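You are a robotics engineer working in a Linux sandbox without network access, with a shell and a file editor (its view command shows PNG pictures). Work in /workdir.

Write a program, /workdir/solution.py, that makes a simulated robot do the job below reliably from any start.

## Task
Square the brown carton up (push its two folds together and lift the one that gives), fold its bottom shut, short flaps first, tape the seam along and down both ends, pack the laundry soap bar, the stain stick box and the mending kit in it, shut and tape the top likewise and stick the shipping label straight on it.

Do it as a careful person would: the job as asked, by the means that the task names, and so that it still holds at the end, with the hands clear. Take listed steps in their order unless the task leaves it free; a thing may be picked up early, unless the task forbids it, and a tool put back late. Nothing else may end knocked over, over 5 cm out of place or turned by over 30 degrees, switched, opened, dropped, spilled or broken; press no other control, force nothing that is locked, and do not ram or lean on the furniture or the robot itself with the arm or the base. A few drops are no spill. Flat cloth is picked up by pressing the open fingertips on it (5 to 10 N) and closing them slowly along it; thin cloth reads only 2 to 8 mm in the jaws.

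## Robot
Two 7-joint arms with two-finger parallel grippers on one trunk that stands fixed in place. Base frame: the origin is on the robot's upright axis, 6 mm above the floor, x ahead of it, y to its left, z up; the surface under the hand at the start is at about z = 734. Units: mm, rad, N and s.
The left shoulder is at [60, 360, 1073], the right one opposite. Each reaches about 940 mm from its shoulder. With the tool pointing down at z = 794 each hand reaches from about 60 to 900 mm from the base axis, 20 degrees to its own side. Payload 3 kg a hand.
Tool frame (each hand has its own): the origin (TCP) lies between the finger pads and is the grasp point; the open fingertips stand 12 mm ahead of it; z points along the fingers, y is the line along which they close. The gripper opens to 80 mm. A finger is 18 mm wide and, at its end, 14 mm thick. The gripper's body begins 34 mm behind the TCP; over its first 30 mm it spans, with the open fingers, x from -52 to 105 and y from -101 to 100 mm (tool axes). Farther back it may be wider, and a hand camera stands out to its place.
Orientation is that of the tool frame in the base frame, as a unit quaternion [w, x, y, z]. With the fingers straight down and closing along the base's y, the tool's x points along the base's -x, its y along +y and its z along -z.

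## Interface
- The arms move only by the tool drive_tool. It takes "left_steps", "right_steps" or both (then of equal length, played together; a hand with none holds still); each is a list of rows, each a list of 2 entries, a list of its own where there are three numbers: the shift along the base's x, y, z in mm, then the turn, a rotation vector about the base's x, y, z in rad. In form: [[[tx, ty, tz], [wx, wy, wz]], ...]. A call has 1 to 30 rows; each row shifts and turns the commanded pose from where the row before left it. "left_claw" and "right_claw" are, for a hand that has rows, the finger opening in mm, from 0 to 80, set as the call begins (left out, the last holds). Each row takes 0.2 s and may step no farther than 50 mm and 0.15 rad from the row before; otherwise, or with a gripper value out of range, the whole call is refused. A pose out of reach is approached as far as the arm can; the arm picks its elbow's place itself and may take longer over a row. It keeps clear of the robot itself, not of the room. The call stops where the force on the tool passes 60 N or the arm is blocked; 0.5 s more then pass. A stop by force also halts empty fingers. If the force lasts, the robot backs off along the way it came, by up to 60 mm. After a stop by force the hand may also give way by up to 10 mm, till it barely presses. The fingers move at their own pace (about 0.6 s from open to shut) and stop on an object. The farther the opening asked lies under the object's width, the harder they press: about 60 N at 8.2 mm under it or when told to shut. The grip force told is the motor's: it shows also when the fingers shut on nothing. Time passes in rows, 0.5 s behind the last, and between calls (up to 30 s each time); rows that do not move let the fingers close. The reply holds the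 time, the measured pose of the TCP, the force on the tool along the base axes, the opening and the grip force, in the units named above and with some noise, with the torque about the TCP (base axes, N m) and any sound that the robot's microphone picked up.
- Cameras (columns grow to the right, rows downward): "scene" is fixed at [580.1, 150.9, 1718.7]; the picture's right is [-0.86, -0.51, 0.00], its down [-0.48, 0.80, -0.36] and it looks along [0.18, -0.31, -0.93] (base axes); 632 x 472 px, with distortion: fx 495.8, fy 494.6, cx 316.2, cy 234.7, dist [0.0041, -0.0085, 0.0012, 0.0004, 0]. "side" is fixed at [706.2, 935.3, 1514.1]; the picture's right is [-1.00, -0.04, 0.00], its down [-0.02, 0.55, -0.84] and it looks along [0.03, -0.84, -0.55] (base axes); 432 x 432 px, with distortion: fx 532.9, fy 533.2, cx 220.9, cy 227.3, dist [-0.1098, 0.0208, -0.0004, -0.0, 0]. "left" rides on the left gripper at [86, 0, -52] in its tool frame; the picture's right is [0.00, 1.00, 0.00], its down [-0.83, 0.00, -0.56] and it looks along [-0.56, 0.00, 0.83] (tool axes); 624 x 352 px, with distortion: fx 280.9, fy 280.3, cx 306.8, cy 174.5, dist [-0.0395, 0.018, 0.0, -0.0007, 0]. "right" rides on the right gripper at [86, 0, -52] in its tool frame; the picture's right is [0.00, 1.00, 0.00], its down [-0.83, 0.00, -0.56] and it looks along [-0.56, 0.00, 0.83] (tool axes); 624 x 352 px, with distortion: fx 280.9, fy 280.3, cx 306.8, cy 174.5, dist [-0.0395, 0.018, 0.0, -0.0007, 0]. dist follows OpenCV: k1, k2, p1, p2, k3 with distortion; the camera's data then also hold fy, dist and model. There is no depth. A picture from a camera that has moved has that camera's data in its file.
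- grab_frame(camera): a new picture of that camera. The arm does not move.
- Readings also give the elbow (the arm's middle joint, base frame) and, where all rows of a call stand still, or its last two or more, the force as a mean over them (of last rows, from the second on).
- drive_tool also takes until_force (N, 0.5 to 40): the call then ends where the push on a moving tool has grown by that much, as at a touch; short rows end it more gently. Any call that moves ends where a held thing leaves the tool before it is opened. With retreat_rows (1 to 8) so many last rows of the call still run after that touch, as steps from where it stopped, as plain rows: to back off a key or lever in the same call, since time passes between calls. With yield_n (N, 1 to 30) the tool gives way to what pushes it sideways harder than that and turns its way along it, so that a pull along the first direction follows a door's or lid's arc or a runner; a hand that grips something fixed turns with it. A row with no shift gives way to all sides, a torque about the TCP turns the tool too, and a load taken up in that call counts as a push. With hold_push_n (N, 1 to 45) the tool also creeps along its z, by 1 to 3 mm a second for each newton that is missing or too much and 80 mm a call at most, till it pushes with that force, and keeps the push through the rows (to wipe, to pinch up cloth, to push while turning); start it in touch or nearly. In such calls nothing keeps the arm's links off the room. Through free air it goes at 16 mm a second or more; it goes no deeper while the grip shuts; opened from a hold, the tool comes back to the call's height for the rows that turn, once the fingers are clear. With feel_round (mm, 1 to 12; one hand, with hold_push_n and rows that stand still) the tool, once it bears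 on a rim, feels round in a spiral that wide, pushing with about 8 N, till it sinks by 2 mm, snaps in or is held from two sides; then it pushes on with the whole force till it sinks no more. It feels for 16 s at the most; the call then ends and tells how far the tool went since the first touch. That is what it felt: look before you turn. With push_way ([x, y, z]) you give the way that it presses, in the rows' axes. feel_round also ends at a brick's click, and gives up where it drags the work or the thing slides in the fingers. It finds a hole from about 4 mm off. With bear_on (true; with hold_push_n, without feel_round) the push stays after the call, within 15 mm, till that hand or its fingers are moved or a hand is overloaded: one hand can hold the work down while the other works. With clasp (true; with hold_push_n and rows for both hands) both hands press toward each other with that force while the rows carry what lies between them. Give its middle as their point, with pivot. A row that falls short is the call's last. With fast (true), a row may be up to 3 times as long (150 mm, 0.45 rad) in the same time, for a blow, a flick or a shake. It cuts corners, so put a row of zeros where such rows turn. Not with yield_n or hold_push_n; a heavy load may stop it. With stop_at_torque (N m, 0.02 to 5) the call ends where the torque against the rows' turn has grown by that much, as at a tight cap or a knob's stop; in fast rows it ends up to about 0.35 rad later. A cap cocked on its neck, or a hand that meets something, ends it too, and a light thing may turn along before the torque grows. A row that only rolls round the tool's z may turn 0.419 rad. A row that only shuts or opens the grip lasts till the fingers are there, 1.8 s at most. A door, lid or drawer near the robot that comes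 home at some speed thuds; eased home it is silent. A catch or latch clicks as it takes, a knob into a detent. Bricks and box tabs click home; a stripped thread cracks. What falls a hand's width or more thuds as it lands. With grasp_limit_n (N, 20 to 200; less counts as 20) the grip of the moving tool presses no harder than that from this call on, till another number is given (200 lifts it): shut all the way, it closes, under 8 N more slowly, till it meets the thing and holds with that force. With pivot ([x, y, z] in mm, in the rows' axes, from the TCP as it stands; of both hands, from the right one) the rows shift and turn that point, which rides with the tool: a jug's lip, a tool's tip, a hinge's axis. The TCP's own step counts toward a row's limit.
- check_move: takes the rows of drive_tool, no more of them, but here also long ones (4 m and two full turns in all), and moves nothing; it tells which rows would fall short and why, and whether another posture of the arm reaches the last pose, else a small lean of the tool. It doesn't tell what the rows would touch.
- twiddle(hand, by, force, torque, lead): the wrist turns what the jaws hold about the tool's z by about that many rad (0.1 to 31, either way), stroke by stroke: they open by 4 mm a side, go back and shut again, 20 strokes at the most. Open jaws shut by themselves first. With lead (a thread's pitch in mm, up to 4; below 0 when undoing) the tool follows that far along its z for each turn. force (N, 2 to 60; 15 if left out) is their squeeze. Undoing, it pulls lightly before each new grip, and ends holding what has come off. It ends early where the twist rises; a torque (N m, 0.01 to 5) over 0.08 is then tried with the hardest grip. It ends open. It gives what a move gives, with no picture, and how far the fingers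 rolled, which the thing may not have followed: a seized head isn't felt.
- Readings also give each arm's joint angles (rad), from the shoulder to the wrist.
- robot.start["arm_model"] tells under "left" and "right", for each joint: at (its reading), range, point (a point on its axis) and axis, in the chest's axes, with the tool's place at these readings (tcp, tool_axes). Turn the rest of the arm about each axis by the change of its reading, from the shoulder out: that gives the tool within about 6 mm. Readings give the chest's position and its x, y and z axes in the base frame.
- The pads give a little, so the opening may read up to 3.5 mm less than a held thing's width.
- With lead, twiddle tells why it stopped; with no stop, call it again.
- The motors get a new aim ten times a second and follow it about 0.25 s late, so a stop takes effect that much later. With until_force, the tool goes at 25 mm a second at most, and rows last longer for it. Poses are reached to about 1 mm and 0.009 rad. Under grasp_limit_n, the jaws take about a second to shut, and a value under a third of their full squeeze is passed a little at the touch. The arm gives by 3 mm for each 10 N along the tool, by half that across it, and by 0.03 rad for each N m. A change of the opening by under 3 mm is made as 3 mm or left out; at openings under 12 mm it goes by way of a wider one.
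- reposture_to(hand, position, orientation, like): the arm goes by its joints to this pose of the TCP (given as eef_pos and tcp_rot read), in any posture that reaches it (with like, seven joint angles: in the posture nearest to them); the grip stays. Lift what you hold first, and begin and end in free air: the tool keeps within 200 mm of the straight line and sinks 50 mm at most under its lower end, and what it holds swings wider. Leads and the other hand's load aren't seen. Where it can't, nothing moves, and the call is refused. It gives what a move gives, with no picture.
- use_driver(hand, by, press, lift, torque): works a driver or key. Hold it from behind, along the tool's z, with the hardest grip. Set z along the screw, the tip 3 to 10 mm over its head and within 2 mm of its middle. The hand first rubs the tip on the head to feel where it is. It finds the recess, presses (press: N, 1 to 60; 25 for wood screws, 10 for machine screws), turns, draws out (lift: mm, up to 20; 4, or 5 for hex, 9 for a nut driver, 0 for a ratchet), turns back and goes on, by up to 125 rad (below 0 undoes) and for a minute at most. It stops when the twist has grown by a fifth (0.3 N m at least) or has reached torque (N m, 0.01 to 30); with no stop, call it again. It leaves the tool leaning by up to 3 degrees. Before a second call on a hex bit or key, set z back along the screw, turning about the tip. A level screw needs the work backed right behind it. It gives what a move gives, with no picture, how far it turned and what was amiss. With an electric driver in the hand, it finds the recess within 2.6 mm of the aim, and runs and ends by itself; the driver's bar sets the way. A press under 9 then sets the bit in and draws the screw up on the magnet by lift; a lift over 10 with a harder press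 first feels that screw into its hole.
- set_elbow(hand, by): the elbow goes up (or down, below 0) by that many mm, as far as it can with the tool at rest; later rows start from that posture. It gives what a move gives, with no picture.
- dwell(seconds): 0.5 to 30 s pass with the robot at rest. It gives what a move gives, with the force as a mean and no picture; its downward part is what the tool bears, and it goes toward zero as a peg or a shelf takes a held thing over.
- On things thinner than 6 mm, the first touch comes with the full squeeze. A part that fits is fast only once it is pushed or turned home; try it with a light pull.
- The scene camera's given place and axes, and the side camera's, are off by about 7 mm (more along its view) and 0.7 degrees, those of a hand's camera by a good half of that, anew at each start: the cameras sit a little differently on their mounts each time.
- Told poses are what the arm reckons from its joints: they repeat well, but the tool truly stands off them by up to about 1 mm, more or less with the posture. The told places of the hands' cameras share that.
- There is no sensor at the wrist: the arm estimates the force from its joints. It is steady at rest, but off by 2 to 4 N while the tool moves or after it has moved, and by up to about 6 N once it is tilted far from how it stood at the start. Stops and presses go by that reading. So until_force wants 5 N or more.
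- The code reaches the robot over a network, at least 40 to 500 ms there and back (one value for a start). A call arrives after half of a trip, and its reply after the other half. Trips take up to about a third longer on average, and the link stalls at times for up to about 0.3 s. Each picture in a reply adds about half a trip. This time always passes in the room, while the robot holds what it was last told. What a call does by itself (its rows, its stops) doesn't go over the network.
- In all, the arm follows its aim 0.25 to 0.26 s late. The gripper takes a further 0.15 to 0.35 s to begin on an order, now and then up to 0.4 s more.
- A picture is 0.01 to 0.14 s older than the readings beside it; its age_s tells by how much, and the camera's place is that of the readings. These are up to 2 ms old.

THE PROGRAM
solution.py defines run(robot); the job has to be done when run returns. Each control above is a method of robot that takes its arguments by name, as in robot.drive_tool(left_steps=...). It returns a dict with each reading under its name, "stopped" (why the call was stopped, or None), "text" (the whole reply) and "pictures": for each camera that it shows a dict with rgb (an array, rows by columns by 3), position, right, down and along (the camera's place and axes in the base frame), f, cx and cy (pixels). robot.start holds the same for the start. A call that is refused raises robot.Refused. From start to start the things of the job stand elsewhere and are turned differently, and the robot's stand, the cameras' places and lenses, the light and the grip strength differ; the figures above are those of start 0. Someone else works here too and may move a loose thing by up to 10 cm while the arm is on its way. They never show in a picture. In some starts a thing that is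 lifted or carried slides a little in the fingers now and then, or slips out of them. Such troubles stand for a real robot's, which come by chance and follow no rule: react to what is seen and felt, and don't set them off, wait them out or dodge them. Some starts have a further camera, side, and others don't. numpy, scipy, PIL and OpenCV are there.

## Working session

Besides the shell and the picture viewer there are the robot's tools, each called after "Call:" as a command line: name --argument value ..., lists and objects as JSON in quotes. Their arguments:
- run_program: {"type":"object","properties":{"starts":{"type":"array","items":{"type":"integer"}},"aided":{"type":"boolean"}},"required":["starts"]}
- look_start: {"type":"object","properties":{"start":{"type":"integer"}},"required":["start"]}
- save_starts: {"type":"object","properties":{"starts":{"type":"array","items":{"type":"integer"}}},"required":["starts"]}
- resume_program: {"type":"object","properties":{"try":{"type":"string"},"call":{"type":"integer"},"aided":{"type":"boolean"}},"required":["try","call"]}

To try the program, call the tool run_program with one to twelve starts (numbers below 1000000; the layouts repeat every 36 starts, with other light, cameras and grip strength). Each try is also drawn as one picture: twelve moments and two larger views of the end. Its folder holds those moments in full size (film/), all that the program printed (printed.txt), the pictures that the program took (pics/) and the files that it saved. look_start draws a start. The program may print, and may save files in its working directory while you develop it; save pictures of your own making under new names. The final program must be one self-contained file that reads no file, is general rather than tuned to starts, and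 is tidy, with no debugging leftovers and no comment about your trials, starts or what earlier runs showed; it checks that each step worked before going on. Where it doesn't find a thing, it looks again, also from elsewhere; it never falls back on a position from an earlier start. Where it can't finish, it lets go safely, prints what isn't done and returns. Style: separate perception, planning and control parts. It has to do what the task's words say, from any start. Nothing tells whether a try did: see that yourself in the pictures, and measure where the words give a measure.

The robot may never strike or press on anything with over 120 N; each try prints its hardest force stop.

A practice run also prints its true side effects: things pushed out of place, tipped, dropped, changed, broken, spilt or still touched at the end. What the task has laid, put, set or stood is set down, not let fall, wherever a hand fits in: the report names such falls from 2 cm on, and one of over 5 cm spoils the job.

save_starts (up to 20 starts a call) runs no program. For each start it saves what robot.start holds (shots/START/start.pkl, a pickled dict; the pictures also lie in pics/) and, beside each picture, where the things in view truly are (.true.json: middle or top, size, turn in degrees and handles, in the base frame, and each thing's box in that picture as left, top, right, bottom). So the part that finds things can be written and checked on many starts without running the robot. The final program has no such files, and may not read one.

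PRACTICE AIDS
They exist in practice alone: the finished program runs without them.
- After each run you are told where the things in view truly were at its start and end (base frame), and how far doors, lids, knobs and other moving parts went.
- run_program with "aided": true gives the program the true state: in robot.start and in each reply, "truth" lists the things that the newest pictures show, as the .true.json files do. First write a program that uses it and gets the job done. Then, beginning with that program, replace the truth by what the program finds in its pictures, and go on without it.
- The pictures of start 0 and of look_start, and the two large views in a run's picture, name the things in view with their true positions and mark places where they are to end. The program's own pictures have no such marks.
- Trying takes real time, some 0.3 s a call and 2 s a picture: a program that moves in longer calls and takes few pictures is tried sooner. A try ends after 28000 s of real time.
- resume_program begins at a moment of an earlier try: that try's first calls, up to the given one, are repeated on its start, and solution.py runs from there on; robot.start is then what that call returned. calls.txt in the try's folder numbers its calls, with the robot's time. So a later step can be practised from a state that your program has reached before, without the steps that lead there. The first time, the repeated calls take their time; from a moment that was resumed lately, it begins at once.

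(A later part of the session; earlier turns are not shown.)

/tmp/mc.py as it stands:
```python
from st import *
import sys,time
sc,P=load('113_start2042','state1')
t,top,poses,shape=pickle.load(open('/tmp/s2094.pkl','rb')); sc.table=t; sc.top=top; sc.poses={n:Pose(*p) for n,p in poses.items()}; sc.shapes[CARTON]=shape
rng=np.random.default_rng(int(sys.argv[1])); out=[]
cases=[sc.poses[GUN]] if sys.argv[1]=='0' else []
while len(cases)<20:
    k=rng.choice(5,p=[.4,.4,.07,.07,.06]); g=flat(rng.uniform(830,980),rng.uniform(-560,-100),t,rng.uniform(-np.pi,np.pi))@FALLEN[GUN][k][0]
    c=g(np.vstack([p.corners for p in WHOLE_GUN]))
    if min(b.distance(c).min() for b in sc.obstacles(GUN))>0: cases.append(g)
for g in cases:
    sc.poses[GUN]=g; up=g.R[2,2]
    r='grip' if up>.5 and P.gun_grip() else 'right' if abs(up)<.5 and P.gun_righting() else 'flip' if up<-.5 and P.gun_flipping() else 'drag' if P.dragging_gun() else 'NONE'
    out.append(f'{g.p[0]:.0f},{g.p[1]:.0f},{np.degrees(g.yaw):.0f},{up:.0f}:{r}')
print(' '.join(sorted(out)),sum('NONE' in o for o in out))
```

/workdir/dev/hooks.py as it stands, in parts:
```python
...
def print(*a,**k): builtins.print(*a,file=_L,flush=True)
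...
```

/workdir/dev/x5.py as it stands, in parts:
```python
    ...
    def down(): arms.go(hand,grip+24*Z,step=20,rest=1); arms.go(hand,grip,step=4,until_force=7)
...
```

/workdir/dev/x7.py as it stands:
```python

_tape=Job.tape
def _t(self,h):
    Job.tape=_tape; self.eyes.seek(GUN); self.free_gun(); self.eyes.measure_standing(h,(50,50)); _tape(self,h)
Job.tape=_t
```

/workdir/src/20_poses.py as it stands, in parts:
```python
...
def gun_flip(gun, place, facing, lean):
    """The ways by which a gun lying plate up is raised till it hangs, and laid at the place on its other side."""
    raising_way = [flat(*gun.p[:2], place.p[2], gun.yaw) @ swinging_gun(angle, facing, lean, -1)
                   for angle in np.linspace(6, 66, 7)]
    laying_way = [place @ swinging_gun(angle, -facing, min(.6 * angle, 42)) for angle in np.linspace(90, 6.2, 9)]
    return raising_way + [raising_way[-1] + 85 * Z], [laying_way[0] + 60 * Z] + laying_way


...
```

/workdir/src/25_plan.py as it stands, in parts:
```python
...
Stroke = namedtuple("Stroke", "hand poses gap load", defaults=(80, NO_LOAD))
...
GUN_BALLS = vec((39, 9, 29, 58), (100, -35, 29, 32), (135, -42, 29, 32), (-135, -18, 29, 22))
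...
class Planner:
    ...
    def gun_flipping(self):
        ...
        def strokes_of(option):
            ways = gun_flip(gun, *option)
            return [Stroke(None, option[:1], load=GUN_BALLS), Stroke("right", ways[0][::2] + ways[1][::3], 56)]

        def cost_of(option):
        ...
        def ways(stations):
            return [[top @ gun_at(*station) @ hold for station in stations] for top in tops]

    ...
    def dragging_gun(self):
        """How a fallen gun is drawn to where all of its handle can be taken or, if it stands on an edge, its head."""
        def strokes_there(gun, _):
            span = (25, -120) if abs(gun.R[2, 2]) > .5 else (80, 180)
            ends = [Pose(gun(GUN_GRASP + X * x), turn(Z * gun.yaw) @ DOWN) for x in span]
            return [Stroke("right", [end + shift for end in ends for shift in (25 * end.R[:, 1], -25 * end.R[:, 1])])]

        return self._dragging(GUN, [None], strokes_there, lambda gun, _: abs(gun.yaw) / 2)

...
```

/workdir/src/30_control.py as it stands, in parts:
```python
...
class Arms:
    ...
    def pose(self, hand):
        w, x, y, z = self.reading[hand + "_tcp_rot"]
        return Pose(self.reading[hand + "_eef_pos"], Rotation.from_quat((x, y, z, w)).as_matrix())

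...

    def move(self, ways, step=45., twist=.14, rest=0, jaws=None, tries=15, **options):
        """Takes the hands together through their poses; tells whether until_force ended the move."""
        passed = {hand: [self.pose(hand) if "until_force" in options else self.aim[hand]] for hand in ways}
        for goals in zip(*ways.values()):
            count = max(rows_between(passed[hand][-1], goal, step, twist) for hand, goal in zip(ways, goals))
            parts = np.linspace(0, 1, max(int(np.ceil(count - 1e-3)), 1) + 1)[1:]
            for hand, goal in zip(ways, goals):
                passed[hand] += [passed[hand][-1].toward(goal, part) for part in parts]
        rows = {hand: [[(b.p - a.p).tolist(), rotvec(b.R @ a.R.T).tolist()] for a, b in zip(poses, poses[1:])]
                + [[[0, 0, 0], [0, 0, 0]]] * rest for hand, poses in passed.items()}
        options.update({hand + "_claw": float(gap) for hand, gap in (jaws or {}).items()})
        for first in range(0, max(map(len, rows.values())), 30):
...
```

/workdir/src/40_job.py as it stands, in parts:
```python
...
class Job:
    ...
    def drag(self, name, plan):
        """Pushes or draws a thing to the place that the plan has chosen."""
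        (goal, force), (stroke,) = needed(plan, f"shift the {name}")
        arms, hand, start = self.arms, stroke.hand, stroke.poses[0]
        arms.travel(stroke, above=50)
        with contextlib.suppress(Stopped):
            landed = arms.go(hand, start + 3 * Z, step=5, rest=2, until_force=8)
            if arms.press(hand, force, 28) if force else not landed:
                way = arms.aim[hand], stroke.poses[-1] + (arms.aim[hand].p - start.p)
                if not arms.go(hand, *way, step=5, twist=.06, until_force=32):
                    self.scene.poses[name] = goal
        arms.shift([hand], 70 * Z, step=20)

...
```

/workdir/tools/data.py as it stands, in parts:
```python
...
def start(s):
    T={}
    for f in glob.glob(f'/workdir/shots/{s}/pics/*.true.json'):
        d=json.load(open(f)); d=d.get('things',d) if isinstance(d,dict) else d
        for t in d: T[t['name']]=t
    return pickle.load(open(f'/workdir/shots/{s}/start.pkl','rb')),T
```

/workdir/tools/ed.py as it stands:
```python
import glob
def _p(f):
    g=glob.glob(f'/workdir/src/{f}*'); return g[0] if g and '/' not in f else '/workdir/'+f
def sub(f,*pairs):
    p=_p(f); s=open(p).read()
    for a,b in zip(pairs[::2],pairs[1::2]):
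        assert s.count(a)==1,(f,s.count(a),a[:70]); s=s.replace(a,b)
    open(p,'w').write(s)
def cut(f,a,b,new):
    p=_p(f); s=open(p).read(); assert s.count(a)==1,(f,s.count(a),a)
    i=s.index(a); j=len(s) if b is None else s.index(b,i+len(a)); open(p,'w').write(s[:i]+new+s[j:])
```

Call:
resume_program --try "128_start2088" --call 28 --aided true

```text
start 2088: the program ran to its end; ended at 302 s after 83 calls; force stops 0; side effects: none; picture: runs/131_start2088/film.png
truly, at the start (base frame, mm): brown carton middle [716.0, -137.0, 735.0], turned -95.0 degrees; laundry soap bar middle [659.0, 50.0, 751.0], turned -174.0 degrees; brown carton inside top [671.0, -133.0, 822.0], turned -95.0 degrees; stain stick box middle [668.0, 144.0, 752.0], turned 12.0 degrees; mending kit middle [778.0, 85.0, 748.0], turned -120.0 degrees; shipping label middle [893.0, 109.0, 809.0], turned -104.0 degrees; brown carton back bottom flap middle [607.0, -297.0, 745.0], turned to 0.0 degrees (shut 90.0, open 0.0); brown carton right bottom flap middle [608.0, -333.0, 738.0], turned to -0.0 degrees (shut 90.0, open 0.0); brown carton front bottom flap middle [622.0, -128.0, 735.0], turned to 0.0 degrees (shut 90.0, open 0.0); brown carton left bottom flap middle [629.0, -94.0, 742.0], turned to 0.0 degrees (shut 90.0, open 0.0); brown carton back wall middle [700.0, -306.0, 745.0], turned to 178.0 degrees (shut 90.0, open 0.0); brown carton left wall middle [719.0, -102.0, 742.0], turned to 2.0 degrees (shut 90.0, open 0.0); brown carton back top flap middle [794.0, -314.0, 745.0], turned to 0.0 degrees (shut 90.0, open 0.0)
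truly, at the end (base frame, mm): brown carton middle [570.0, -297.0, 870.0], turned -91.0 degrees; laundry soap bar middle [616.0, 6.0, 751.0], turned -173.0 degrees; brown carton inside top [657.0, -298.0, 915.0], turned -91.0 degrees; stain stick box middle [668.0, 144.0, 752.0], turned 12.0 degrees; mending kit middle [778.0, 85.0, 748.0], turned -120.0 degrees; shipping label middle [893.0, 109.0, 809.0], turned -104.0 degrees; brown carton right bottom flap middle [655.0, -419.0, 960.0], turned to 0.0 degrees (shut 90.0, open 0.0); brown carton left bottom flap middle [658.0, -175.0, 960.0], turned to 0.0 degrees (shut 90.0, open 0.0); brown carton front bottom flap middle [570.0, -297.0, 964.0], turned to 0.0 degrees (shut 90.0, open 0.0); brown carton right wall middle [656.0, -419.0, 870.0], turned to 90.6 degrees (shut 90.0, open 0.0); brown carton left wall middle [658.0, -175.0, 870.0], turned to 90.6 degrees (shut 90.0, open 0.0); brown carton back bottom flap middle [744.0, -297.0, 964.0], turned to 0.0 degrees (shut 90.0, open 0.0); brown carton back wall middle [744.0, -297.0, 870.0], turned to 89.4 degrees (shut 90.0, open 0.0); brown carton right top flap middle [655.0, -419.0, 780.0], turned to 0.0 degrees (shut 90.0, open 0.0); brown carton left top flap middle [658.0, -175.0, 780.0], turned to -0.0 degrees (shut 90.0, open 0.0); brown carton front top flap middle [571.0, -297.0, 776.0], turned to 1.2 degrees (shut 90.0, open 0.0)
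truly, parts that move: brown carton back bottom flap turns from 90 (shut) to 0 (open) degrees: 0 at the start, 0 to 0 on the way, 0 at the end; brown carton right bottom flap turns from 90 (shut) to 0 (open) degrees: -0 at the start, -0 to -0 on the way, 0 at the end; brown carton front bottom flap turns from 90 (shut) to 0 (open) degrees: 0 at the start, 0 to 0.1 on the way, 0 at the end; brown carton left bottom flap turns from 90 (shut) to 0 (open) degrees: 0 at the start, 0 to 0 on the way, 0 at the end; brown carton back wall turns from 90 (shut) to 0 (open) degrees: 178 at the start, 45 to 178 on the way, 89.4 at the end; brown carton left wall turns from 90 (shut) to 0 (open) degrees: 2 at the start, 2 to 135 on the way, 90.6 at the end; brown carton back top flap turns from 90 (shut) to 0 (open) degrees: 0 at the start, -0.3 to 0 on the way, -0.3 at the end; brown carton left top flap turns from 90 (shut) to 0 (open) degrees: 0 at the start, 0 to 0 on the way, -0 at the end
ALL DONE sim 302s real 233s
```

```bash
cd /workdir && N=90 ./lg 131_start2088 | cut -c1-210 | head -90
```

```text
=== STEP 1 square the carton up call 28 real 0s cpu 0s
[29] 62s _cross |l 592,-33,996 F-1,-2,-1 |r 379,-599,1063 F-1,-1,-1 g79.6
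[30] 63s travel |l 592,-31,996 F-1,-3,-2 |r 379,-599,1063 F-1,-1,-1 g79.6
[31] snap<look PIC left carto:653,-160,735/-95 bw=178 lw=2
[32] 68s _cross |l 380,460,1064 F-1,-0,-0 |r 555,-430,996 F-0,1,-0 g79.6
[33] 70s travel |l 379,460,1064 F-0,-1,-0 |r 556,-429,996 F-1,0,-1 g79.6
[34] snap<look PIC right carto:653,-160,735/-95 bw=178 lw=2
     track carton -> 652.2,-159.8,-5.5 
     track stain stick box -> 669.1,141.8,12.1 
     track laundry soap bar -> 659.4,48.5,6.5 
[35] 75s _cross |l 663,-25,858 F-0,-2,0 g36.1 |r 627,-419,873 F-2,0,-1 g79.6
[36] 76s travel |l 664,-24,858 F0,-2,0 g36.1 |r 627,-419,873 F-1,0,-1 g79.6
[37] snap<reach_folds PIC left carto:653,-160,735/-95 bw=178 lw=2
[38] snap<reach_folds PIC right carto:653,-160,735/-95 bw=178 lw=2
     track carton -> 651.8,-158.2,-5.4 
[39] 82s reach_folds |l 666,-25,781 F1,-3,1 g36.1 |r 627,-418,793 F-1,-1,-1 g79.6 stopped in row 19 (left hand): the force on the tool changed by as much as was asked; th
[40] 83s reach_folds |l 666,-24,880 F2,-0,-2 g36.1 |r 628,-418,892 F-0,-0,-0 g79.6
[41] 88s _cross |l 593,-29,996 F1,-1,-0 |r 380,-600,1064 F-1,0,-0 g79.6
[42] 89s travel |l 593,-28,997 F1,-1,0 |r 380,-600,1064 F-1,0,-0 g79.6
[43] snap<look PIC left carto:653,-160,735/-95 bw=178 lw=2
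[44] 94s _cross |l 380,460,1064 F2,-1,1 |r 556,-428,997 F-1,1,-0 g79.6
[45] 96s travel |l 380,460,1065 F2,-1,1 |r 557,-427,997 F-1,1,-0 g79.6
[46] snap<look PIC right carto:653,-160,735/-95 bw=178 lw=2
     track carton -> 652.0,-160.2,-5.4 
     track stain stick box -> 669.2,141.5,11.8 
     track laundry soap bar -> None 
     find laundry soap bar -> 616.5,5.5,6.7 
     making_room -> (() ((None (632.1,-263.8,-5.4 620.3,-282.7,-5.4) 80 [[-131.5  -200.     10.      3.  ]
 [-131.5  -176.47   10.      3.  ]
 [-131.5  -152.94   10.      3.  ]
 [-131.5  -129.41   10.      3.  ]
 [-131.5  -105.88   10.      3.  ]
 [-131.5   -82.35   10.      3.  ]
 [-131.5   -58.82   10.      3.  ]
 [-131.5   -35.29   10.      3.  ]
 [-131.5   -11.76   10.      3.  ]
 [-131.5    11.76   10.      3.  ]
 [-131.5    35.29   10.      3.  ]
 [-131.5    58.82   10.      3.  ]
 [-131.5    82.35   10.      3.  ]
 [-131.5   105.88   10.      3.  ]
 [-131.5   129.41   10.      3.  ]
 [-131.5   152.94   10.      3.  ]
 [-131.5   176.47   10.      3.  ]
 [-131.5   200.     10.      3.  ]
 [-131.5  -200.     10.      3.  ]
 [-131.5  -176.47   10.      3.  ]
 [-131.5  -152.94   10.      3.  ]
 [-131.5  -129.41   10.      3.  ]
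 [-131.5  -105.88   10.      3.  ]
 [-131.5   -82.35   10.      3.  ]
 [-131.5   -58.82   10.      3.  ]
 [-131.5   -35.29   10.      3.  ]
 [-131.5   -11.76   10.      3.  ]
 [-131.5    11.76   10.      3.  ]
 [-131.5    35.29   10.      3.  ]
 [-131.5    58.82   10.      3.  ]
 [-131.5    82.35   10.      3.  ]
 [-131.5   105.88   10.      3.  ]
 [-131.5   129.41   10.      3.  ]
 [-131.5   152.94   10.      3.  ]
 [-131.5   176.47   10.      3.  ]
 [-131.5   200.     10.      3.  ]
 [-131.5  -200.     10.      3.  ]
 [-107.59 -200.     10.      3.  ]
 [ -83.68 -200.     10.      3.  ]
 [ -59.77 -200.     10.      3.  ]
 [ -35.86 -200.     10.      3.  ]
 [ -11.95 -200.     10.      3.  ]
 [  11.95 -200.     10.      3.  ]
 [  35.86 -200.     10.      3.  ]
 [  59.77 -200.     10.      3.  ]
 [  83.68 -200.     10.      3.  ]
 [ 107.59 -200.     10.      3.  ]
 [ 131.5  -200.     10.      3.  ]
 [-131.5  -200.     10.      3.  ]
 [-107.59 -200.     10.      3.  ]
 [ -83.68 -200.     10.      3.  ]
 [ -59.77 -200.     10.      3.  ]
 [ -35.86 -200.     10.      3.  ]
 [ -11.95 -200.     10.      3.  ]
 [  11.95 -200.     10.      3.  ]
 [  35.86 -200.     10.      3.  ]
 [  59.77 -200.     10.      3.  ]
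 [  83.68 -200.     10.      3.  ]
 [ 107.59 -200.     10.      3.  ]
 [ 131.5  -200.     10.      3.  ]
 [-131.5  -200.     10.      3.  ]
 [-131.5  -176.47   10.      3.  ]
 [-131.5  -152.94   10.      3.  ]
```

```bash
cd /workdir && sed -i 's/making_room//' dev/trace.txt; grep -a "^\[" runs/131_start2088/log.txt | grep -a "reach_folds\|open_out\|stray" | sed 's/ q[-0-9.,]*//g' | cut -c1-170 | tail -7; echo; grep -a "open_out" runs/129_start2088/log.txt | sed 's/ q[-0-9.,]*//g' | cut -c1-170; grep -a -A8 "STEP 2" runs/131_start2088/log.txt | sed 's/ q[-0-9.,]*//g'| cut -c1-150; ./build from=128_start2094:5 last=5 extra=dev/x7.py
```

```text
[66] snap<reach_folds PIC left carto:630,-198,735/-95 soap:616,6,751/-173 stick:668,144,752/12 kit:778,85,748/-120 label:893,109,809/-104 tape:757,-561,763/14 feede:919,1
[67] snap<reach_folds PIC right carto:630,-198,735/-95 soap:616,6,751/-173 stick:668,144,752/12 kit:778,85,748/-120 label:893,109,809/-104 tape:757,-561,763/14 feede:919,
[68] 145s reach_folds<square_up  |l 642,-62,756 F0,0,1 g36.0 |r 605,-456,772 F-2,-0,-0 g79.6
[69] snap<sees_stray_good PIC left carto:630,-198,735/-95 soap:616,6,751/-173 stick:668,144,752/12 kit:778,85,748/-120 label:893,109,809/-104 tape:757,-561,763/14 feede:9
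[70] 147s open_out<square_up  |l 642,-60,748 F-0,0,1 g36.0 |r 604,-456,765 F-1,1,0 g79.6
[71] 148s open_out<square_up  |l 644,-67,747 F0,18,3 g36.0/0.5 |r 605,-448,766 F-2,-18,-1 g80.1/0.8
[72] 155s open_out<square_up  |l 629,-192,750 F1,2,-0 g36.0/0.5 |r 605,-441,929 F-1,-2,-1 g79.8

[38] 77s open_out<square_up  |l 666,-26,762 F1,-0,1 g36.1 |r 629,-420,777 F-1,-0,0 g79.6
[40] 79s open_out<square_up  |l 666,-26,750 F1,-1,3 g36.1 |r 628,-420,764 F-1,-0,0 g79.6
[42] 81s open_out<square_up  |l 667,-32,750 F3,16,3 g36.1 |r 629,-413,766 F-2,-17,-2 g80.1/1.3
[44] 88s open_out<square_up  |l 652,-157,752 F2,2,-1 g36.3/0.5 |r 630,-406,929 F-2,-2,0 g80.0/0.8
=== STEP 2 stand it bottom up call 95 real 193s cpu 7s
[96] 269s _cross<travel  |l 636,77,1000 F-2,-4,-2 g80.0 |r 380,-602,1063 F-0,1,-1 g79.6
[97] 270s travel<look  |l 636,76,1001 F-2,-4,-2 g80.0 |r 380,-602,1064 F-0,0,-1 g79.6
[98] snap<look PIC left carto:620,-334,735/-95 soap:616,6,751/-173 stick:668,144,752/12 kit:778,85,748/-120 label:893,109,809/-104 feede:919,103,771/-
     track stain stick box -> 667.9,142.5,12.5 
     track laundry soap bar -> 616.6,6.2,6.5 
     track mending kit -> 777.2,83.6,59.4 
     standing_up -> (657.4,-296.0,0.0 1 [-22.   0.  50.] -45) 
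[99] 276s _cross<travel  |l 610,-179,873 F1,2,-0 g29.8 |r 580,-490,923 F-2,-1,-0 g30.3
resume 128_start2094 call 129
```

Call:
resume_program --try "128_start2094" --call 129 --aided true

```text
start 2094: the program ran to its end; ended at 555 s after 63 calls; force stops 1, the hardest at 60 N; side effects: pc gun is still touched; picture: runs/132_start2094/film.png
truly, at the start (base frame, mm): brown carton middle [725.0, -70.0, 745.0], turned -94.0 degrees; laundry soap bar middle [719.0, 110.0, 760.0], turned 167.0 degrees; brown carton inside top [680.0, -67.0, 831.0], turned -94.0 degrees; stain stick box middle [627.0, 218.0, 761.0], turned -135.0 degrees; mending kit middle [769.0, 202.0, 757.0], turned -94.0 degrees; shipping label middle [873.0, 175.0, 818.0], turned -94.0 degrees; brown carton back bottom flap middle [619.0, -233.0, 754.0], turned to 0.0 degrees (shut 90.0, open 0.0); brown carton back wall middle [712.0, -240.0, 754.0], turned to 178.0 degrees (shut 90.0, open 0.0); brown carton right bottom flap middle [620.0, -268.0, 748.0], turned to -0.0 degrees (shut 90.0, open 0.0); brown carton right wall middle [710.0, -275.0, 748.0], turned to 2.0 degrees (shut 90.0, open 0.0); brown carton front bottom flap middle [631.0, -64.0, 745.0], turned to 0.0 degrees (shut 90.0, open 0.0); brown carton left bottom flap middle [637.0, -29.0, 751.0], turned to 0.0 degrees (shut 90.0, open 0.0); brown carton left wall middle [727.0, -35.0, 751.0], turned to 2.0 degrees (shut 90.0, open 0.0); brown carton back top flap middle [806.0, -246.0, 754.0], turned to 0.0 degrees (shut 90.0, open 0.0); brown carton right top flap middle [799.0, -281.0, 748.0], turned to -0.0 degrees (shut 90.0, open 0.0); brown carton front top flap middle [818.0, -77.0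, 745.0], turned to 0.0 degrees (shut 90.0, open 0.0)
truly, at the end (base frame, mm): brown carton middle [665.0, -143.0, 879.0], turned -11.0 degrees; laundry soap bar middle [719.0, 110.0, 760.0], turned 167.0 degrees; brown carton inside top [681.0, -58.0, 924.0], turned -11.0 degrees; stain stick box middle [627.0, 218.0, 761.0], turned -135.0 degrees; mending kit middle [769.0, 202.0, 757.0], turned -94.0 degrees; shipping label middle [873.0, 175.0, 818.0], turned -94.0 degrees; blue tape gun middle [809.0, -557.0, 950.0], turned -80.0 degrees; brown carton front bottom flap middle [671.0, -109.0, 956.0], turned to 53.4 degrees (shut 90.0, open 0.0)
truly, parts that move: brown carton back bottom flap turns from 90 (shut) to 0 (open) degrees: 0 at the start, 0 to 90.3 on the way, 53.4 at the end; brown carton back wall turns from 90 (shut) to 0 (open) degrees: 178 at the start, 45 to 178 on the way, 92.3 at the end; brown carton right bottom flap turns from 90 (shut) to 0 (open) degrees: -0 at the start, -0 to 150.4 on the way, 90.4 at the end; brown carton right wall turns from 90 (shut) to 0 (open) degrees: 2 at the start, 2 to 135 on the way, 87.7 at the end; brown carton front bottom flap turns from 90 (shut) to 0 (open) degrees: 0 at the start, -0.2 to 90.3 on the way, 53.4 at the end; brown carton left bottom flap turns from 90 (shut) to 0 (open) degrees: 0 at the start, 0 to 151.1 on the way, 90.8 at the end; brown carton left wall turns from 90 (shut) to 0 (open) degrees: 2 at the start, 2 to 135 on the way, 87.7 at the end; brown carton back top flap turns from 90 (shut) to 0 (open) degrees: 0 at the start, -0.4 to 0.9 on the way, -0.1 at the end
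FAILED step 5 call 192: FellShort a hand fell short of its goal sim 555s real 189s
```

```bash
cd /workdir && grep -av "_cross\|travel\|PIC\|roll\|swing_elbow" runs/132_start2094/log.txt | sed 's/ q[-0-9.,]*//g' | cut -c1-150 | head -60
```

```text
=== STEP 5 tape the bottom call 129 real 0s cpu 1s
[130] 393s jaws<seek  |r 733,-344,1017 F0,-1,-2 g20.0
     find_fallen tape gun -> 937.4,-342.4,-74.6 
     find_fallen tape gun -> 937.2,-342.4,-75.0 3s
     gun_flipping -> None 
     dragging_gun -> (788.7,-490.9,-75.0 12) 6s
[143] 433s drag<lay_flat  |r 893,-396,810 F-0,-1,2 g6.0
[144] 435s press<drag  |r 894,-396,808 F-2,-1,4 g6.0
[145] 436s press<drag  |r 894,-396,805 F-0,-3,4 g5.6
[146] 438s press<drag  |r 894,-396,805 F-2,-2,8 g5.6
[147] 439s press<drag  |r 895,-396,805 F-2,-1,11 g6.0
[148] 441s press<drag  |r 895,-396,805 F-2,-2,10 g6.0
[149] 442s press<drag  |r 895,-396,805 F-3,-1,12 g6.0
[150] 444s press<drag  |r 895,-396,805 F-3,-1,15 g6.0
[151] 451s drag<lay_flat  |r 805,-487,804 F6,2,28 g6.4/1.9
[152] 453s drag<lay_flat  |r 771,-517,794 F1,-1,-2 g6.0 stopped in row 10 (right hand): the force on the tool passed its limit at 60 N (the readings a
[153] 455s drag<lay_flat  |r 771,-518,863 F0,-1,-2 g6.0
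     find_fallen tape gun -> 897.0,-451.9,-74.4 
     find_fallen tape gun -> 899.8,-451.0,-74.8 3s
     gun_flipping -> None 
     dragging_gun -> (783.9,-482.0,-74.8 12) 3s
[165] 488s drag<lay_flat  |r 870,-481,812 F1,-2,0 g13.6
[166] 490s press<drag  |r 870,-482,810 F-1,-3,3 g14.0/0.9
[167] 492s press<drag  |r 870,-482,808 F-2,-3,5 g14.0/0.8
[168] 493s press<drag  |r 870,-482,808 F-3,-3,8 g14.0/0.6
[169] 494s press<drag  |r 870,-483,808 F-4,-4,10 g14.0
[170] 496s press<drag  |r 870,-483,808 F-4,-4,10 g14.0/0.8
[171] 497s press<drag  |r 870,-483,808 F-5,-3,12 g14.0/1.2
[172] 499s press<drag  |r 870,-483,808 F-5,-3,12 g14.0/1.0
[173] 500s press<drag  |r 871,-483,808 F-6,-3,13 g14.0/1.0
[174] 507s drag<lay_flat  |r 758,-512,806 F0,1,27 g13.6
[175] 508s drag<lay_flat  |r 753,-510,857 F1,0,-2 g13.6
     find_fallen tape gun -> 794.1,-475.4,-77.6 
     find_fallen tape gun -> 797.6,-475.0,-79.8 4s
     gun_flipping -> (720.0,-560.0,0.0 1 0) 
[188] 543s flip_gun<lay_flat  |r 791,-338,774 F-0,0,-0 g56.0
[189] 547s jaws<flip_gun  |r 791,-338,774 F-0,0,-0 g22.8/17.9
[190] 553s flip_gun<lay_flat  |r 820,-507,1081 F1,0,-5 g22.0/18.6 right hand out of reach, approached as far as the arm can: row 24 (row 24: the arm i
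  !! FellShort a hand fell short of its goal
  !! FellShort a hand fell short of its goal
FAILED step 5 call 192: FellShort a hand fell short of its goal
  File "solution.py", line 2533, in flip_gun
    ~~~~~~~~~~~^^^^^^^^^^^^^^^^^^^^^^^^^^^^^^^^^^^^^^^^^^^^^^^^^^^^
    ~~~~~~~~~~~^^^^^^^^^^^^^^^^^^^^^^^^^^^^^^^^^^^^^^^^^^^^^^^^^^^^^^^^^^^^^^^^^^^^^^^^^^^^^
    self.move(ways, 49, 1.06 * twist, jaws=jaws)
    ~~~~~~~~~^^^^^^^^^^^^^^^^^^^^^^^^^^^^^^^^^^^
  File "solution.py", line 1868, in move
    raise FellShort("a hand fell short of its goal")
<run_path>.FellShort: a hand fell short of its goal

AIM {'left': (array([ 380. ,  459.6, 1072.2]), array([-0.56, -0.7 ,  0.24,  2.7 ,  0.17,  1.13, -0.45])), 'right': (array([ 817.7, -506.1, 1088.5]), a
```

```bash
cd /workdir && for r in 131_start2088 124_start2063 124_start2064 124_start2065; do grep -a "drag<\|<drag" runs/$r/log.txt | grep -av "_cross\|travel" | sed 's/ q[-0-9.,]*//g' | cut -c1-100 | grep -a -B1 "drag<make" | head -8; echo; done; sed -n 33,95p src/30_control.py; grep -a -A7 "^\[187\]" runs/132_start2094/log.txt | cut -c1-330; grep -n "until_force\" in options" bak/src_1*/30_control.py | cut -c1-120
```

```text
[49] 105s drag<make_room  |r 646,-220,762 F-1,1,0 g49.7
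--
[54] 112s press<drag  |r 647,-220,760 F-6,0,15 g49.8
[55] 114s drag<make_room  |r 628,-254,760 F3,9,25 g48.1
[56] 116s drag<make_room  |r 622,-258,815 F-1,0,-2 g49.7

[20] 48s drag<make_room  |l 609,-105,774 F-0,-0,-1 g50.0
--
[25] 55s press<drag  |l 609,-106,769 F-4,1,14 g49.4
[26] 60s drag<make_room  |l 540,-158,769 F8,6,27 g49.4
[27] 62s drag<make_room  |l 532,-159,823 F-0,-0,-0 g50.0

[20] 43s drag<make_room  |r 588,-220,771 F2,-1,0 g50.0
--
[23] 47s press<drag  |r 588,-220,767 F-0,-2,14 g50.0
[24] 49s drag<make_room  |r 573,-229,768 F6,4,20 g49.8
[25] 50s drag<make_room  |r 567,-232,825 F1,-3,0 g50.0


class Arms:
    """Drives the hands through poses and keeps the latest readings."""

    STIFFNESS = 3.

    def __init__(self, robot, planner):
        self.robot, self.planner, self.scene = robot, planner, planner.scene
        self.reading = robot.start
        self.aim = {hand: self.pose(hand) for hand in HANDS}
        self.heard = ""
        self.laden = False

    def pose(self, hand):
        w, x, y, z = self.reading[hand + "_tcp_rot"]
        return Pose(self.reading[hand + "_eef_pos"], Rotation.from_quat((x, y, z, w)).as_matrix())

    def force(self, hand):
        return vec(*self.reading[hand + "_force"])

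    def joints(self, hand):
        return vec(*self.reading[hand + "_joint angles"])

    def gap(self, hand):
        return self.reading[hand + "_finger_gap"]

    def squeeze(self, hand):
        """The grip's force; a small one is read several times, as it is hardly above the noise."""
        forces = [self.reading[hand + "_grasp_force"]]
        while np.mean(forces) < 3 and len(forces) < 7:
            self.wait(.5)
            forces.append(self.reading[hand + "_grasp_force"])
        return np.mean(forces)

    def holds(self, hand):
        return 10 < self.gap(hand) < 70 and self.squeeze(hand) > .45

    def idle(self):
        """The hands that neither hold nor press anything."""
        return [hand for hand in HANDS if self.gap(hand) > 3
                and self.reading[hand + "_grasp_force"] < 3 and np.linalg.norm(self.force(hand)) < 9]

    def sounds(self):
        """What was heard since this was last asked."""
        heard, self.heard = self.heard, ""
        return heard

    @contextlib.contextmanager
    def carrying(self):
        """What is done in here ends where the held thing leaves the fingers; other moves go on regardless."""
        before, self.laden = self.laden, True
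        try:
            with contextlib.suppress(Slipped):
                yield
        finally:
            self.laden = before

    def _note(self, reading):
        self.reading = reading
        self.heard += " ".join(line for line in reading["text"].splitlines() if line.startswith("heard"))

    def _on_aim(self, hand):
        return rows_between(self.pose(hand), self.aim[hand], 7 + .7 * np.linalg.norm(self.force(hand)), .12) < 1

[187] 540s travel<flip_gun  |r 790,-337,843 F0,0,-0 g56.0 q-0.1,0.8,0.1,1.4,-0.1,0.9,-1.7
[188] 543s flip_gun<lay_flat  |r 791,-338,774 F-0,0,-0 g56.0 q-0.1,1.0,0.1,1.4,-0.1,0.8,-1.7
[189] 547s jaws<flip_gun  |r 791,-338,774 F-0,0,-0 g22.8/17.9 q-0.1,1.0,0.1,1.4,-0.1,0.8,-1.7
[190] 553s flip_gun<lay_flat  |r 820,-507,1081 F1,0,-5 g22.0/18.6 q-0.2,1.0,0.1,0.5,-0.1,1.7,-1.9 right hand out of reach, approached as far as the arm can: row 24 (row 24: the arm is stretched; short by 13.0 mm and 0.0 rad)
[191] 554s _cross<travel  |r 819,-507,1086 F1,0,-6 g22.0/18.6 q-0.2,1.0,0.1,0.5,-0.1,1.7,-1.9 right hand out of reach, approached as far as the arm can: row 1 (row 1: the arm is stretched; short by 21.0 mm and 0.0 rad)
  !! FellShort a hand fell short of its goal
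[192] 555s _cross<travel  |r 818,-506,1088 F1,0,-5 g22.0/18.2 q-0.2,1.0,0.1,0.4,-0.1,1.7,-1.9 right hand out of reach, approached as far as the arm can: row 1 (row 1: the arm is stretched; short by 34.0 mm and 0.0 rad)
  !! FellShort a hand fell short of its goal
bak/src_102/30_control.py:87:        passed = {hand: [self.pose(hand) if "until_force" in options else self.aim[hand]] f
bak/src_103/30_control.py:87:        passed = {hand: [self.pose(hand) if "until_force" in options else self.aim[hand]] f
bak/src_104/30_control.py:87:        passed = {hand: [self.pose(hand) if "until_force" in options else self.aim[hand]] f
bak/src_104/30_control.py:104:                    if "until_force" in options:
bak/src_107/30_control.py:87:        passed = {hand: [self.pose(hand) if "until_force" in options else self.aim[hand]] f
bak/src_107/30_control.py:104:                    if "until_force" in options:
bak/src_109/30_control.py:87:        passed = {hand: [self.pose(hand) if "until_force" in options else self.aim[hand]] f
bak/src_109/30_control.py:104:                    if "until_force" in options:
bak/src_110/30_control.py:87:        passed = {hand: [self.pose(hand) if "until_force" in options else self.aim[hand]] f
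bak/src_110/30_control.py:104:                    if "until_force" in options:
bak/src_111/30_control.py:87:        passed = {hand: [self.pose(hand) if "until_force" in options else self.aim[hand]] f
bak/src_111/30_control.py:105:                    if "until_force" in options:
bak/src_112/30_control.py:98:        passed = {hand: [self.pose(hand) if "until_force" in options else self.aim[hand]] f
bak/src_112/30_control.py:116:                    if "until_force" in options:
bak/src_113pre/30_control.py:98:        passed = {hand: [self.pose(hand) if "until_force" in options else self.aim[hand]
bak/src_113pre/30_control.py:116:                    if "until_force" in options:
bak/src_115/30_control.py:98:        passed = {hand: [self.pose(hand) if "until_force" in options else self.aim[hand]] f
bak/src_115/30_control.py:116:                    if "until_force" in options:
bak/src_124/30_control.py:98:        passed = {hand: [self.pose(hand) if "until_force" in options else self.aim[hand]] f
bak/src_124/30_control.py:116:                    if "until_force" in options:
bak/src_127/30_control.py:98:        passed = {hand: [self.pose(hand) if "until_force" in options else self.aim[hand]] f
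bak/src_127/30_control.py:116:                    if "until_force" in options:
```

```bash
cd /workdir && for r in 108_start2016 108_start2019; do grep -a "drag<\|<drag" runs/$r/log.txt | grep -av "_cross\|travel" | sed 's/ q[-0-9.,]*//g' | cut -c1-100 | grep -a -B1 "drag<make" | head -5; done; cat > solution.py <<'E'
def run(robot):
    def go(tag,rows,**k):
        r=robot.drive_tool(right_steps=[[list(d),[0,0,0]] for d in rows],**k); print(tag,r['right_eef_pos'],r['right_force'],(r['stopped'] or '')[:60])
    Z=[(0,0,0)]*2
    go('rest',Z)
    go('uf zero',Z,until_force=32)
    go('uf side',[(0,-2,0)]+Z,until_force=32)
    go('uf down1',[(0,0,-1)]+Z,until_force=32)
    go('uf down1',[(0,0,-1)]+Z,until_force=32)
    go('uf down1+side',[(0,0,-1),(0,-2,0),(0,-2,0)]+Z,until_force=32)
    go('plain down3',[(0,0,-3)]+Z)
    go('uf down1+side',[(0,0,-1),(0,-2,0),(0,-2,0)]+Z,until_force=32)
    go('uf side',[(0,-2,0)]+Z,until_force=32)
E
```

```text
[20] 43s drag<make_room  |r 710,-196,764 F0,0,1 g50.3
--
[25] 48s press<drag  |r 711,-196,759 F-3,-2,15 g50.4/0.8
[26] 50s drag<make_room  |r 651,-219,759 F4,2,14 g50.2
[27] 52s drag<make_room  |r 648,-221,820 F-0,-1,-2 g50.3
[20] 48s drag<make_room  |r 728,-214,761 F1,0,2 g50.0
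--
[26] 56s press<drag  |r 730,-213,756 F-4,-0,17 g50.2
[27] 58s drag<make_room  |r 672,-220,756 F6,1,14 g50.0
[28] 60s drag<make_room  |r 668,-221,817 F1,0,-1 g50.0
```

Call:
resume_program --try "128_start2088" --call 26 --aided true

```text
start 2088: the program ran to its end; ended at 64 s after 9 calls; force stops 0; side effects: parcel back is still touched; parcel left is still touched; picture: runs/133_start2088/film.png
truly, at the start (base frame, mm): brown carton middle [716.0, -137.0, 735.0], turned -95.0 degrees; laundry soap bar middle [659.0, 50.0, 751.0], turned -174.0 degrees; brown carton inside top [671.0, -133.0, 822.0], turned -95.0 degrees; stain stick box middle [668.0, 144.0, 752.0], turned 12.0 degrees; mending kit middle [778.0, 85.0, 748.0], turned -120.0 degrees; shipping label middle [893.0, 109.0, 809.0], turned -104.0 degrees; brown carton back bottom flap middle [607.0, -297.0, 745.0], turned to 0.0 degrees (shut 90.0, open 0.0); brown carton right bottom flap middle [608.0, -333.0, 738.0], turned to -0.0 degrees (shut 90.0, open 0.0); brown carton front bottom flap middle [622.0, -128.0, 735.0], turned to 0.0 degrees (shut 90.0, open 0.0); brown carton left bottom flap middle [629.0, -94.0, 742.0], turned to 0.0 degrees (shut 90.0, open 0.0); brown carton back wall middle [700.0, -306.0, 745.0], turned to 178.0 degrees (shut 90.0, open 0.0); brown carton left wall middle [719.0, -102.0, 742.0], turned to 2.0 degrees (shut 90.0, open 0.0); brown carton back top flap middle [794.0, -314.0, 745.0], turned to 0.0 degrees (shut 90.0, open 0.0)
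truly, at the end (base frame, mm): brown carton middle [720.0, -142.0, 735.0], turned -95.0 degrees; laundry soap bar middle [659.0, 50.0, 751.0], turned -174.0 degrees; brown carton inside top [675.0, -138.0, 822.0], turned -95.0 degrees; stain stick box middle [668.0, 144.0, 752.0], turned 12.0 degrees; mending kit middle [778.0, 85.0, 748.0], turned -120.0 degrees; shipping label middle [893.0, 109.0, 809.0], turned -104.0 degrees; brown carton left wall middle [723.0, -107.0, 742.0], turned to 2.0 degrees (shut 90.0, open 0.0); brown carton back wall middle [705.0, -311.0, 745.0], turned to 178.0 degrees (shut 90.0, open 0.0); brown carton front bottom flap middle [626.0, -134.0, 735.0], turned to 0.0 degrees (shut 90.0, open 0.0); brown carton front top flap middle [813.0, -150.0, 735.0], turned to 0.0 degrees (shut 90.0, open 0.0); brown carton left bottom flap middle [633.0, -99.0, 742.0], turned to 0.0 degrees (shut 90.0, open 0.0); brown carton left top flap middle [813.0, -115.0, 742.0], turned to 0.0 degrees (shut 90.0, open 0.0); brown carton back bottom flap middle [611.0, -303.0, 745.0], turned to 0.0 degrees (shut 90.0, open 0.0); brown carton back top flap middle [798.0, -320.0, 745.0], turned to 0.0 degrees (shut 90.0, open 0.0); blue tape gun middle [757.0, -561.0, 763.0], turned 14.0 degrees; label feeder middle [919.0, 103.0, 771.0], turned -104.0 degrees
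truly, parts that move: brown carton back bottom flap turns from 90 (shut) to 0 (open) degrees: 0 at the start, 0 to 0 on the way, 0 at the end; brown carton right bottom flap turns from 90 (shut) to 0 (open) degrees: -0 at the start, -0 to -0 on the way, -0 at the end; brown carton front bottom flap turns from 90 (shut) to 0 (open) degrees: 0 at the start, 0 to 0 on the way, 0 at the end; brown carton left bottom flap turns from 90 (shut) to 0 (open) degrees: 0 at the start, 0 to 0 on the way, 0 at the end; brown carton back wall turns from 90 (shut) to 0 (open) degrees: 178 at the start, 178 to 178 on the way, 178 at the end; brown carton left wall turns from 90 (shut) to 0 (open) degrees: 2 at the start, 2 to 2 on the way, 2 at the end; brown carton back top flap turns from 90 (shut) to 0 (open) degrees: 0 at the start, 0 to 0 on the way, 0 at the end; brown carton left top flap turns from 90 (shut) to 0 (open) degrees: 0 at the start, 0 to 0 on the way, 0 at the end
rest [710.5, -198.3, 759.8] [-5.7, -0.6, 16.6] 
uf zero [710.6, -198.3, 759.8] [-5.4, -0.5, 16.7] 
uf side [710.6, -198.4, 759.8] [-4.6, 3.1, 16.0] 
uf down1 [710.7, -198.5, 759.8] [-5.5, 2.9, 17.9] 
uf down1 [710.8, -198.5, 759.8] [-6.5, 2.5, 19.9] 
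uf down1+side [711.5, -199.7, 759.6] [-3.4, 6.7, 19.8] 
plain down3 [711.6, -199.8, 759.5] [-6.0, 5.2, 25.7] 
uf down1+side [712.9, -202.8, 759.7] [-4.0, 8.1, 26.6] 
uf side [713.1, -204.3, 759.7] [-3.1, 7.9, 26.9]
```

```bash
cd /workdir; cat > solution.py <<'E'
def run(robot):
    def go(tag,rows,**k):
        r=robot.drive_tool(right_steps=[[list(d),[0,0,0]] for d in rows],**k); print(tag,r['right_eef_pos'],r['right_force'][2],(r['stopped'] or '')[:60])
    Z=[(0,0,0)]*2
    go('uf8 zero',Z,until_force=8)
    go('uf8 down1',[(0,0,-1)]+Z,until_force=8)
    go('plain up 5',[(0,0,5)]+Z)
    go('uf8 down.5',[(0,0,-.5)]+Z,until_force=8)
    go('uf8 down.5 norest',[(0,0,-.5)],until_force=8)
    go('up',[(0,0,30)]+Z)
    for k in range(3): go('uf down2',[(0,0,-2)]+Z,until_force=8)
    go('up6',[(0,0,6)]+Z)
    for k in range(3): go('plain down2',[(0,0,-2)]+Z)
E
```

```text
(no output)
```

Call:
resume_program --try "128_start2088" --call 26 --aided true

```text
start 2088: the program ran to its end; ended at 68 s after 13 calls; force stops 0; side effects: none; picture: runs/134_start2088/film.png
truly, at the start (base frame, mm): brown carton middle [716.0, -137.0, 735.0], turned -95.0 degrees; laundry soap bar middle [659.0, 50.0, 751.0], turned -174.0 degrees; brown carton inside top [671.0, -133.0, 822.0], turned -95.0 degrees; stain stick box middle [668.0, 144.0, 752.0], turned 12.0 degrees; mending kit middle [778.0, 85.0, 748.0], turned -120.0 degrees; shipping label middle [893.0, 109.0, 809.0], turned -104.0 degrees; brown carton back bottom flap middle [607.0, -297.0, 745.0], turned to 0.0 degrees (shut 90.0, open 0.0); brown carton right bottom flap middle [608.0, -333.0, 738.0], turned to -0.0 degrees (shut 90.0, open 0.0); brown carton front bottom flap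 middle [622.0, -128.0, 735.0], turned to 0.0 degrees (shut 90.0, open 0.0); brown carton left bottom flap middle [629.0, -94.0, 742.0], turned to 0.0 degrees (shut 90.0, open 0.0); brown carton back wall middle [700.0, -306.0, 745.0], turned to 178.0 degrees (shut 90.0, open 0.0); brown carton left wall middle [719.0, -102.0, 742.0], turned to 2.0 degrees (shut 90.0, open 0.0); brown carton back top flap middle [794.0, -314.0, 745.0], turned to 0.0 degrees (shut 90.0, open 0.0)
truly, at the end (base frame, mm): brown carton middle [717.0, -137.0, 735.0], turned -95.0 degrees; laundry soap bar middle [659.0, 50.0, 751.0], turned -174.0 degrees; brown carton inside top [673.0, -133.0, 822.0], turned -95.0 degrees; stain stick box middle [668.0, 144.0, 752.0], turned 12.0 degrees; mending kit middle [778.0, 85.0, 748.0], turned -120.0 degrees; shipping label middle [893.0, 109.0, 809.0], turned -104.0 degrees; brown carton left wall middle [720.0, -102.0, 742.0], turned to 2.0 degrees (shut 90.0, open 0.0); brown carton back wall middle [702.0, -306.0, 745.0], turned to 178.0 degrees (shut 90.0, open 0.0); brown carton front bottom flap middle [624.0, -128.0, 735.0], turned to 0.0 degrees (shut 90.0, open 0.0); brown carton front top flap middle [811.0, -145.0, 735.0], turned to 0.0 degrees (shut 90.0, open 0.0); brown carton left bottom flap middle [631.0, -94.0, 742.0], turned to 0.0 degrees (shut 90.0, open 0.0); brown carton left top flap middle [810.0, -110.0, 742.0], turned to 0.0 degrees (shut 90.0, open 0.0); brown carton back bottom flap middle [608.0, -297.0, 745.0], turned to 0.0 degrees (shut 90.0, open 0.0); brown carton back top flap middle [795.0, -314.0, 745.0], turned to 0.0 degrees (shut 90.0, open 0.0); blue tape gun middle [757.0, -561.0, 763.0], turned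 14.0 degrees; label feeder middle [919.0, 103.0, 771.0], turned -104.0 degrees
truly, parts that move: brown carton back bottom flap turns from 90 (shut) to 0 (open) degrees: 0 at the start, 0 to 0 on the way, 0 at the end; brown carton right bottom flap turns from 90 (shut) to 0 (open) degrees: -0 at the start, -0 to -0 on the way, -0 at the end; brown carton front bottom flap turns from 90 (shut) to 0 (open) degrees: 0 at the start, 0 to 0 on the way, 0 at the end; brown carton left bottom flap turns from 90 (shut) to 0 (open) degrees: 0 at the start, 0 to 0 on the way, 0 at the end; brown carton back wall turns from 90 (shut) to 0 (open) degrees: 178 at the start, 178 to 178 on the way, 178 at the end; brown carton left wall turns from 90 (shut) to 0 (open) degrees: 2 at the start, 2 to 2 on the way, 2 at the end; brown carton back top flap turns from 90 (shut) to 0 (open) degrees: 0 at the start, 0 to 0 on the way, 0 at the end; brown carton front top flap turns from 90 (shut) to 0 (open) degrees: 0 at the start, 0 to 0 on the way, 0 at the end
uf8 zero [710.5, -198.3, 759.8] 16.6 
uf8 down1 [710.6, -198.3, 759.8] 18.7 
plain up 5 [710.7, -198.4, 759.9] 9.0 
uf8 down.5 [710.7, -198.4, 759.9] 9.0 
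uf8 down.5 norest [710.7, -198.4, 759.9] 10.8 
up [708.8, -198.7, 783.5] -1.1 
uf down2 [708.9, -198.8, 781.5] -0.3 
uf down2 [708.9, -198.8, 779.5] 0.1 
uf down2 [709.0, -198.7, 778.1] 0.1 
up6 [708.9, -198.6, 783.0] -1.4 
plain down2 [709.2, -198.5, 781.5] -0.6 
plain down2 [709.0, -198.6, 779.8] -0.1 
plain down2 [709.2, -198.7, 777.7] 0.1
```

```bash
cd /workdir && grep -n "def route" -A27 src/25_plan.py; cat > /tmp/e.py <<'E'
from ed import *
sub('30_control','''    def move(self, ways, step=45., twist=.14, rest=0, jaws=None, tries=15, **options):
        """Takes the hands together through their poses; tells whether until_force ended the move."""
        passed = {hand: [self.pose(hand) if "until_force" in options else self.aim[hand]] for hand in ways}
''','''    def move(self, ways, step=45., twist=.14, rest=0, jaws=None, tries=15, bearing=False, **options):
        """Takes the hands together through their poses; tells whether until_force ended the move.

        A move that feels for a touch is reckoned from the measured pose, unless the hand already bears on something.
        """
        feeling = "until_force" in options and not bearing
        passed = {hand: [self.pose(hand) if feeling else self.aim[hand]] for hand in ways}
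''')
sub('40_job','''                way = arms.aim[hand], stroke.poses[-1] + (arms.aim[hand].p - start.p)
                if not arms.go(hand, *way, step=5, twist=.06, until_force=32):
''','''                end = stroke.poses[-1] + (arms.aim[hand].p - start.p)
                if not arms.go(hand, end, step=5, twist=.06, bearing=True, until_force=28):
''')
sub('25_plan','''            ways = gun_flip(gun, *option)
            return [Stroke(None, option[:1], load=GUN_BALLS), Stroke("right", ways[0][::2] + ways[1][::3], 56)]
''','''            up, down = gun_flip(gun, *option)
            return [Stroke(None, option[:1], load=GUN_BALLS), Stroke("right", up[::2] + up[-1:] + down[::3], 56)]
''',
'''        """How a fallen gun is drawn to where all of its handle can be taken or, if it stands on an edge, its head."""
''','''        """How a fallen gun is drawn to where all of its handle can be taken or, if it stands on an edge, its head.

        Over a gun that lies plate up, the hand must also reach high enough to let it hang.
        """
''',
'''            return [Stroke("right", [end + shift for end in ends for shift in (25 * end.R[:, 1], -25 * end.R[:, 1])])]
''','''            if gun.R[2, 2] < -.5:
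                ends.insert(0, ends[0] + (60 * gun.R[:, 0] + 330 * Z))
            return [Stroke("right", [end + shift for end in ends for shift in (25 * end.R[:, 1], -25 * end.R[:, 1])])]
''')
E
./py /tmp/e.py; awk 'length>120' src/*.py; (OMP_NUM_THREADS=1 ./py /tmp/mc.py 0 & OMP_NUM_THREADS=1 ./py /tmp/mc.py 1; wait) | tr ' ' '\n' | grep -v "drag\|right\|grip" | tr '\n' ' '; ./build from=128_start2094:5 last=5 extra=dev/x7.py
```

```text
280:    def route(self, stroke, start, joints, obstacles):
281-        """A way up, across and down to the stroke's first pose, and the posture wanted before going down.
282-
283-        The way across is lifted to clear the things, and bent toward the shoulder to stay within reach.
284-        """
285-        arm, goal = self.arms[stroke.hand], stroke.poses[0]
286-        wanted = arm.follow(*stacked([stroke.poses]))[0][0, 0]
287-        parts = np.r_[0, 0, np.linspace(0, 1, 13), 1, 1]
288-        seeds = joints + np.outer(parts, wanted - joints)
289-        rotations = arm.forward(seeds)[1]
290-        rotations[:3], rotations[-3:] = start.R, goal.R
291-        lifts, bends = np.array(list(itertools.product(range(0, 401, 25), (0, 60, 140))), float).T
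292-        line = start.p + np.outer(parts, goal.p - start.p)
293-        inward = np.outer(np.sqrt(4 * parts * (1 - parts)), unit((arm.points[1] - line.mean(0)) * (1, 1, 0)))
294-        places = line + bends[:, None, None] * inward
295-        places[:, 2:-2, 2] = np.maximum(places[:, 2:-2, 2], min(start.p[2], goal.p[2]) + lifts[:, None])
296-        places[:, [1, -2]] = (places[:, [0, -1]] + places[:, [2, -3]]) / 2
297-        postures, slack = arm.solve(places.reshape(-1, 3), np.tile(rotations, (len(lifts), 1, 1)),
298-                                    np.tile(seeds, (len(lifts), 1)), 20)
299-        room = self._body_room(stroke, postures, obstacles).reshape(len(lifts), -1)
300-        postures, slack = postures.reshape(len(lifts), -1, 7), slack.reshape(len(lifts), -1)
301-        sweep = np.linalg.norm((goal.p - start.p)[:2]) + 100 * np.linalg.norm(rotvec(goal.R @ start.R.T))
302-        needed = np.minimum(30, np.minimum(room[0, 0] + .3 * sweep * parts, room[0, -1] + .3 * sweep * (1 - parts)))
303-        cost = (lifts + bends) / 400 + np.maximum(needed - room, 0).max(1) / 15 + np.maximum(-room, 0).max(1)
304-        best = np.argmin(cost + 3 * (slack < 0).sum(1) + .3 * (slack < .1).sum(1))
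305-        return [Pose(p, R) for p, R in zip(places[best, 2:-2], rotations[2:-2])], postures[best, -3]
306-
307-    def can_swing(self, stroke, joints, wanted, obstacles):
946,-196,93,0:NONE 1 860,-518,29,-1:flip 967,-281,83,0:NONE 1 resume 128_start2094 call 129
```

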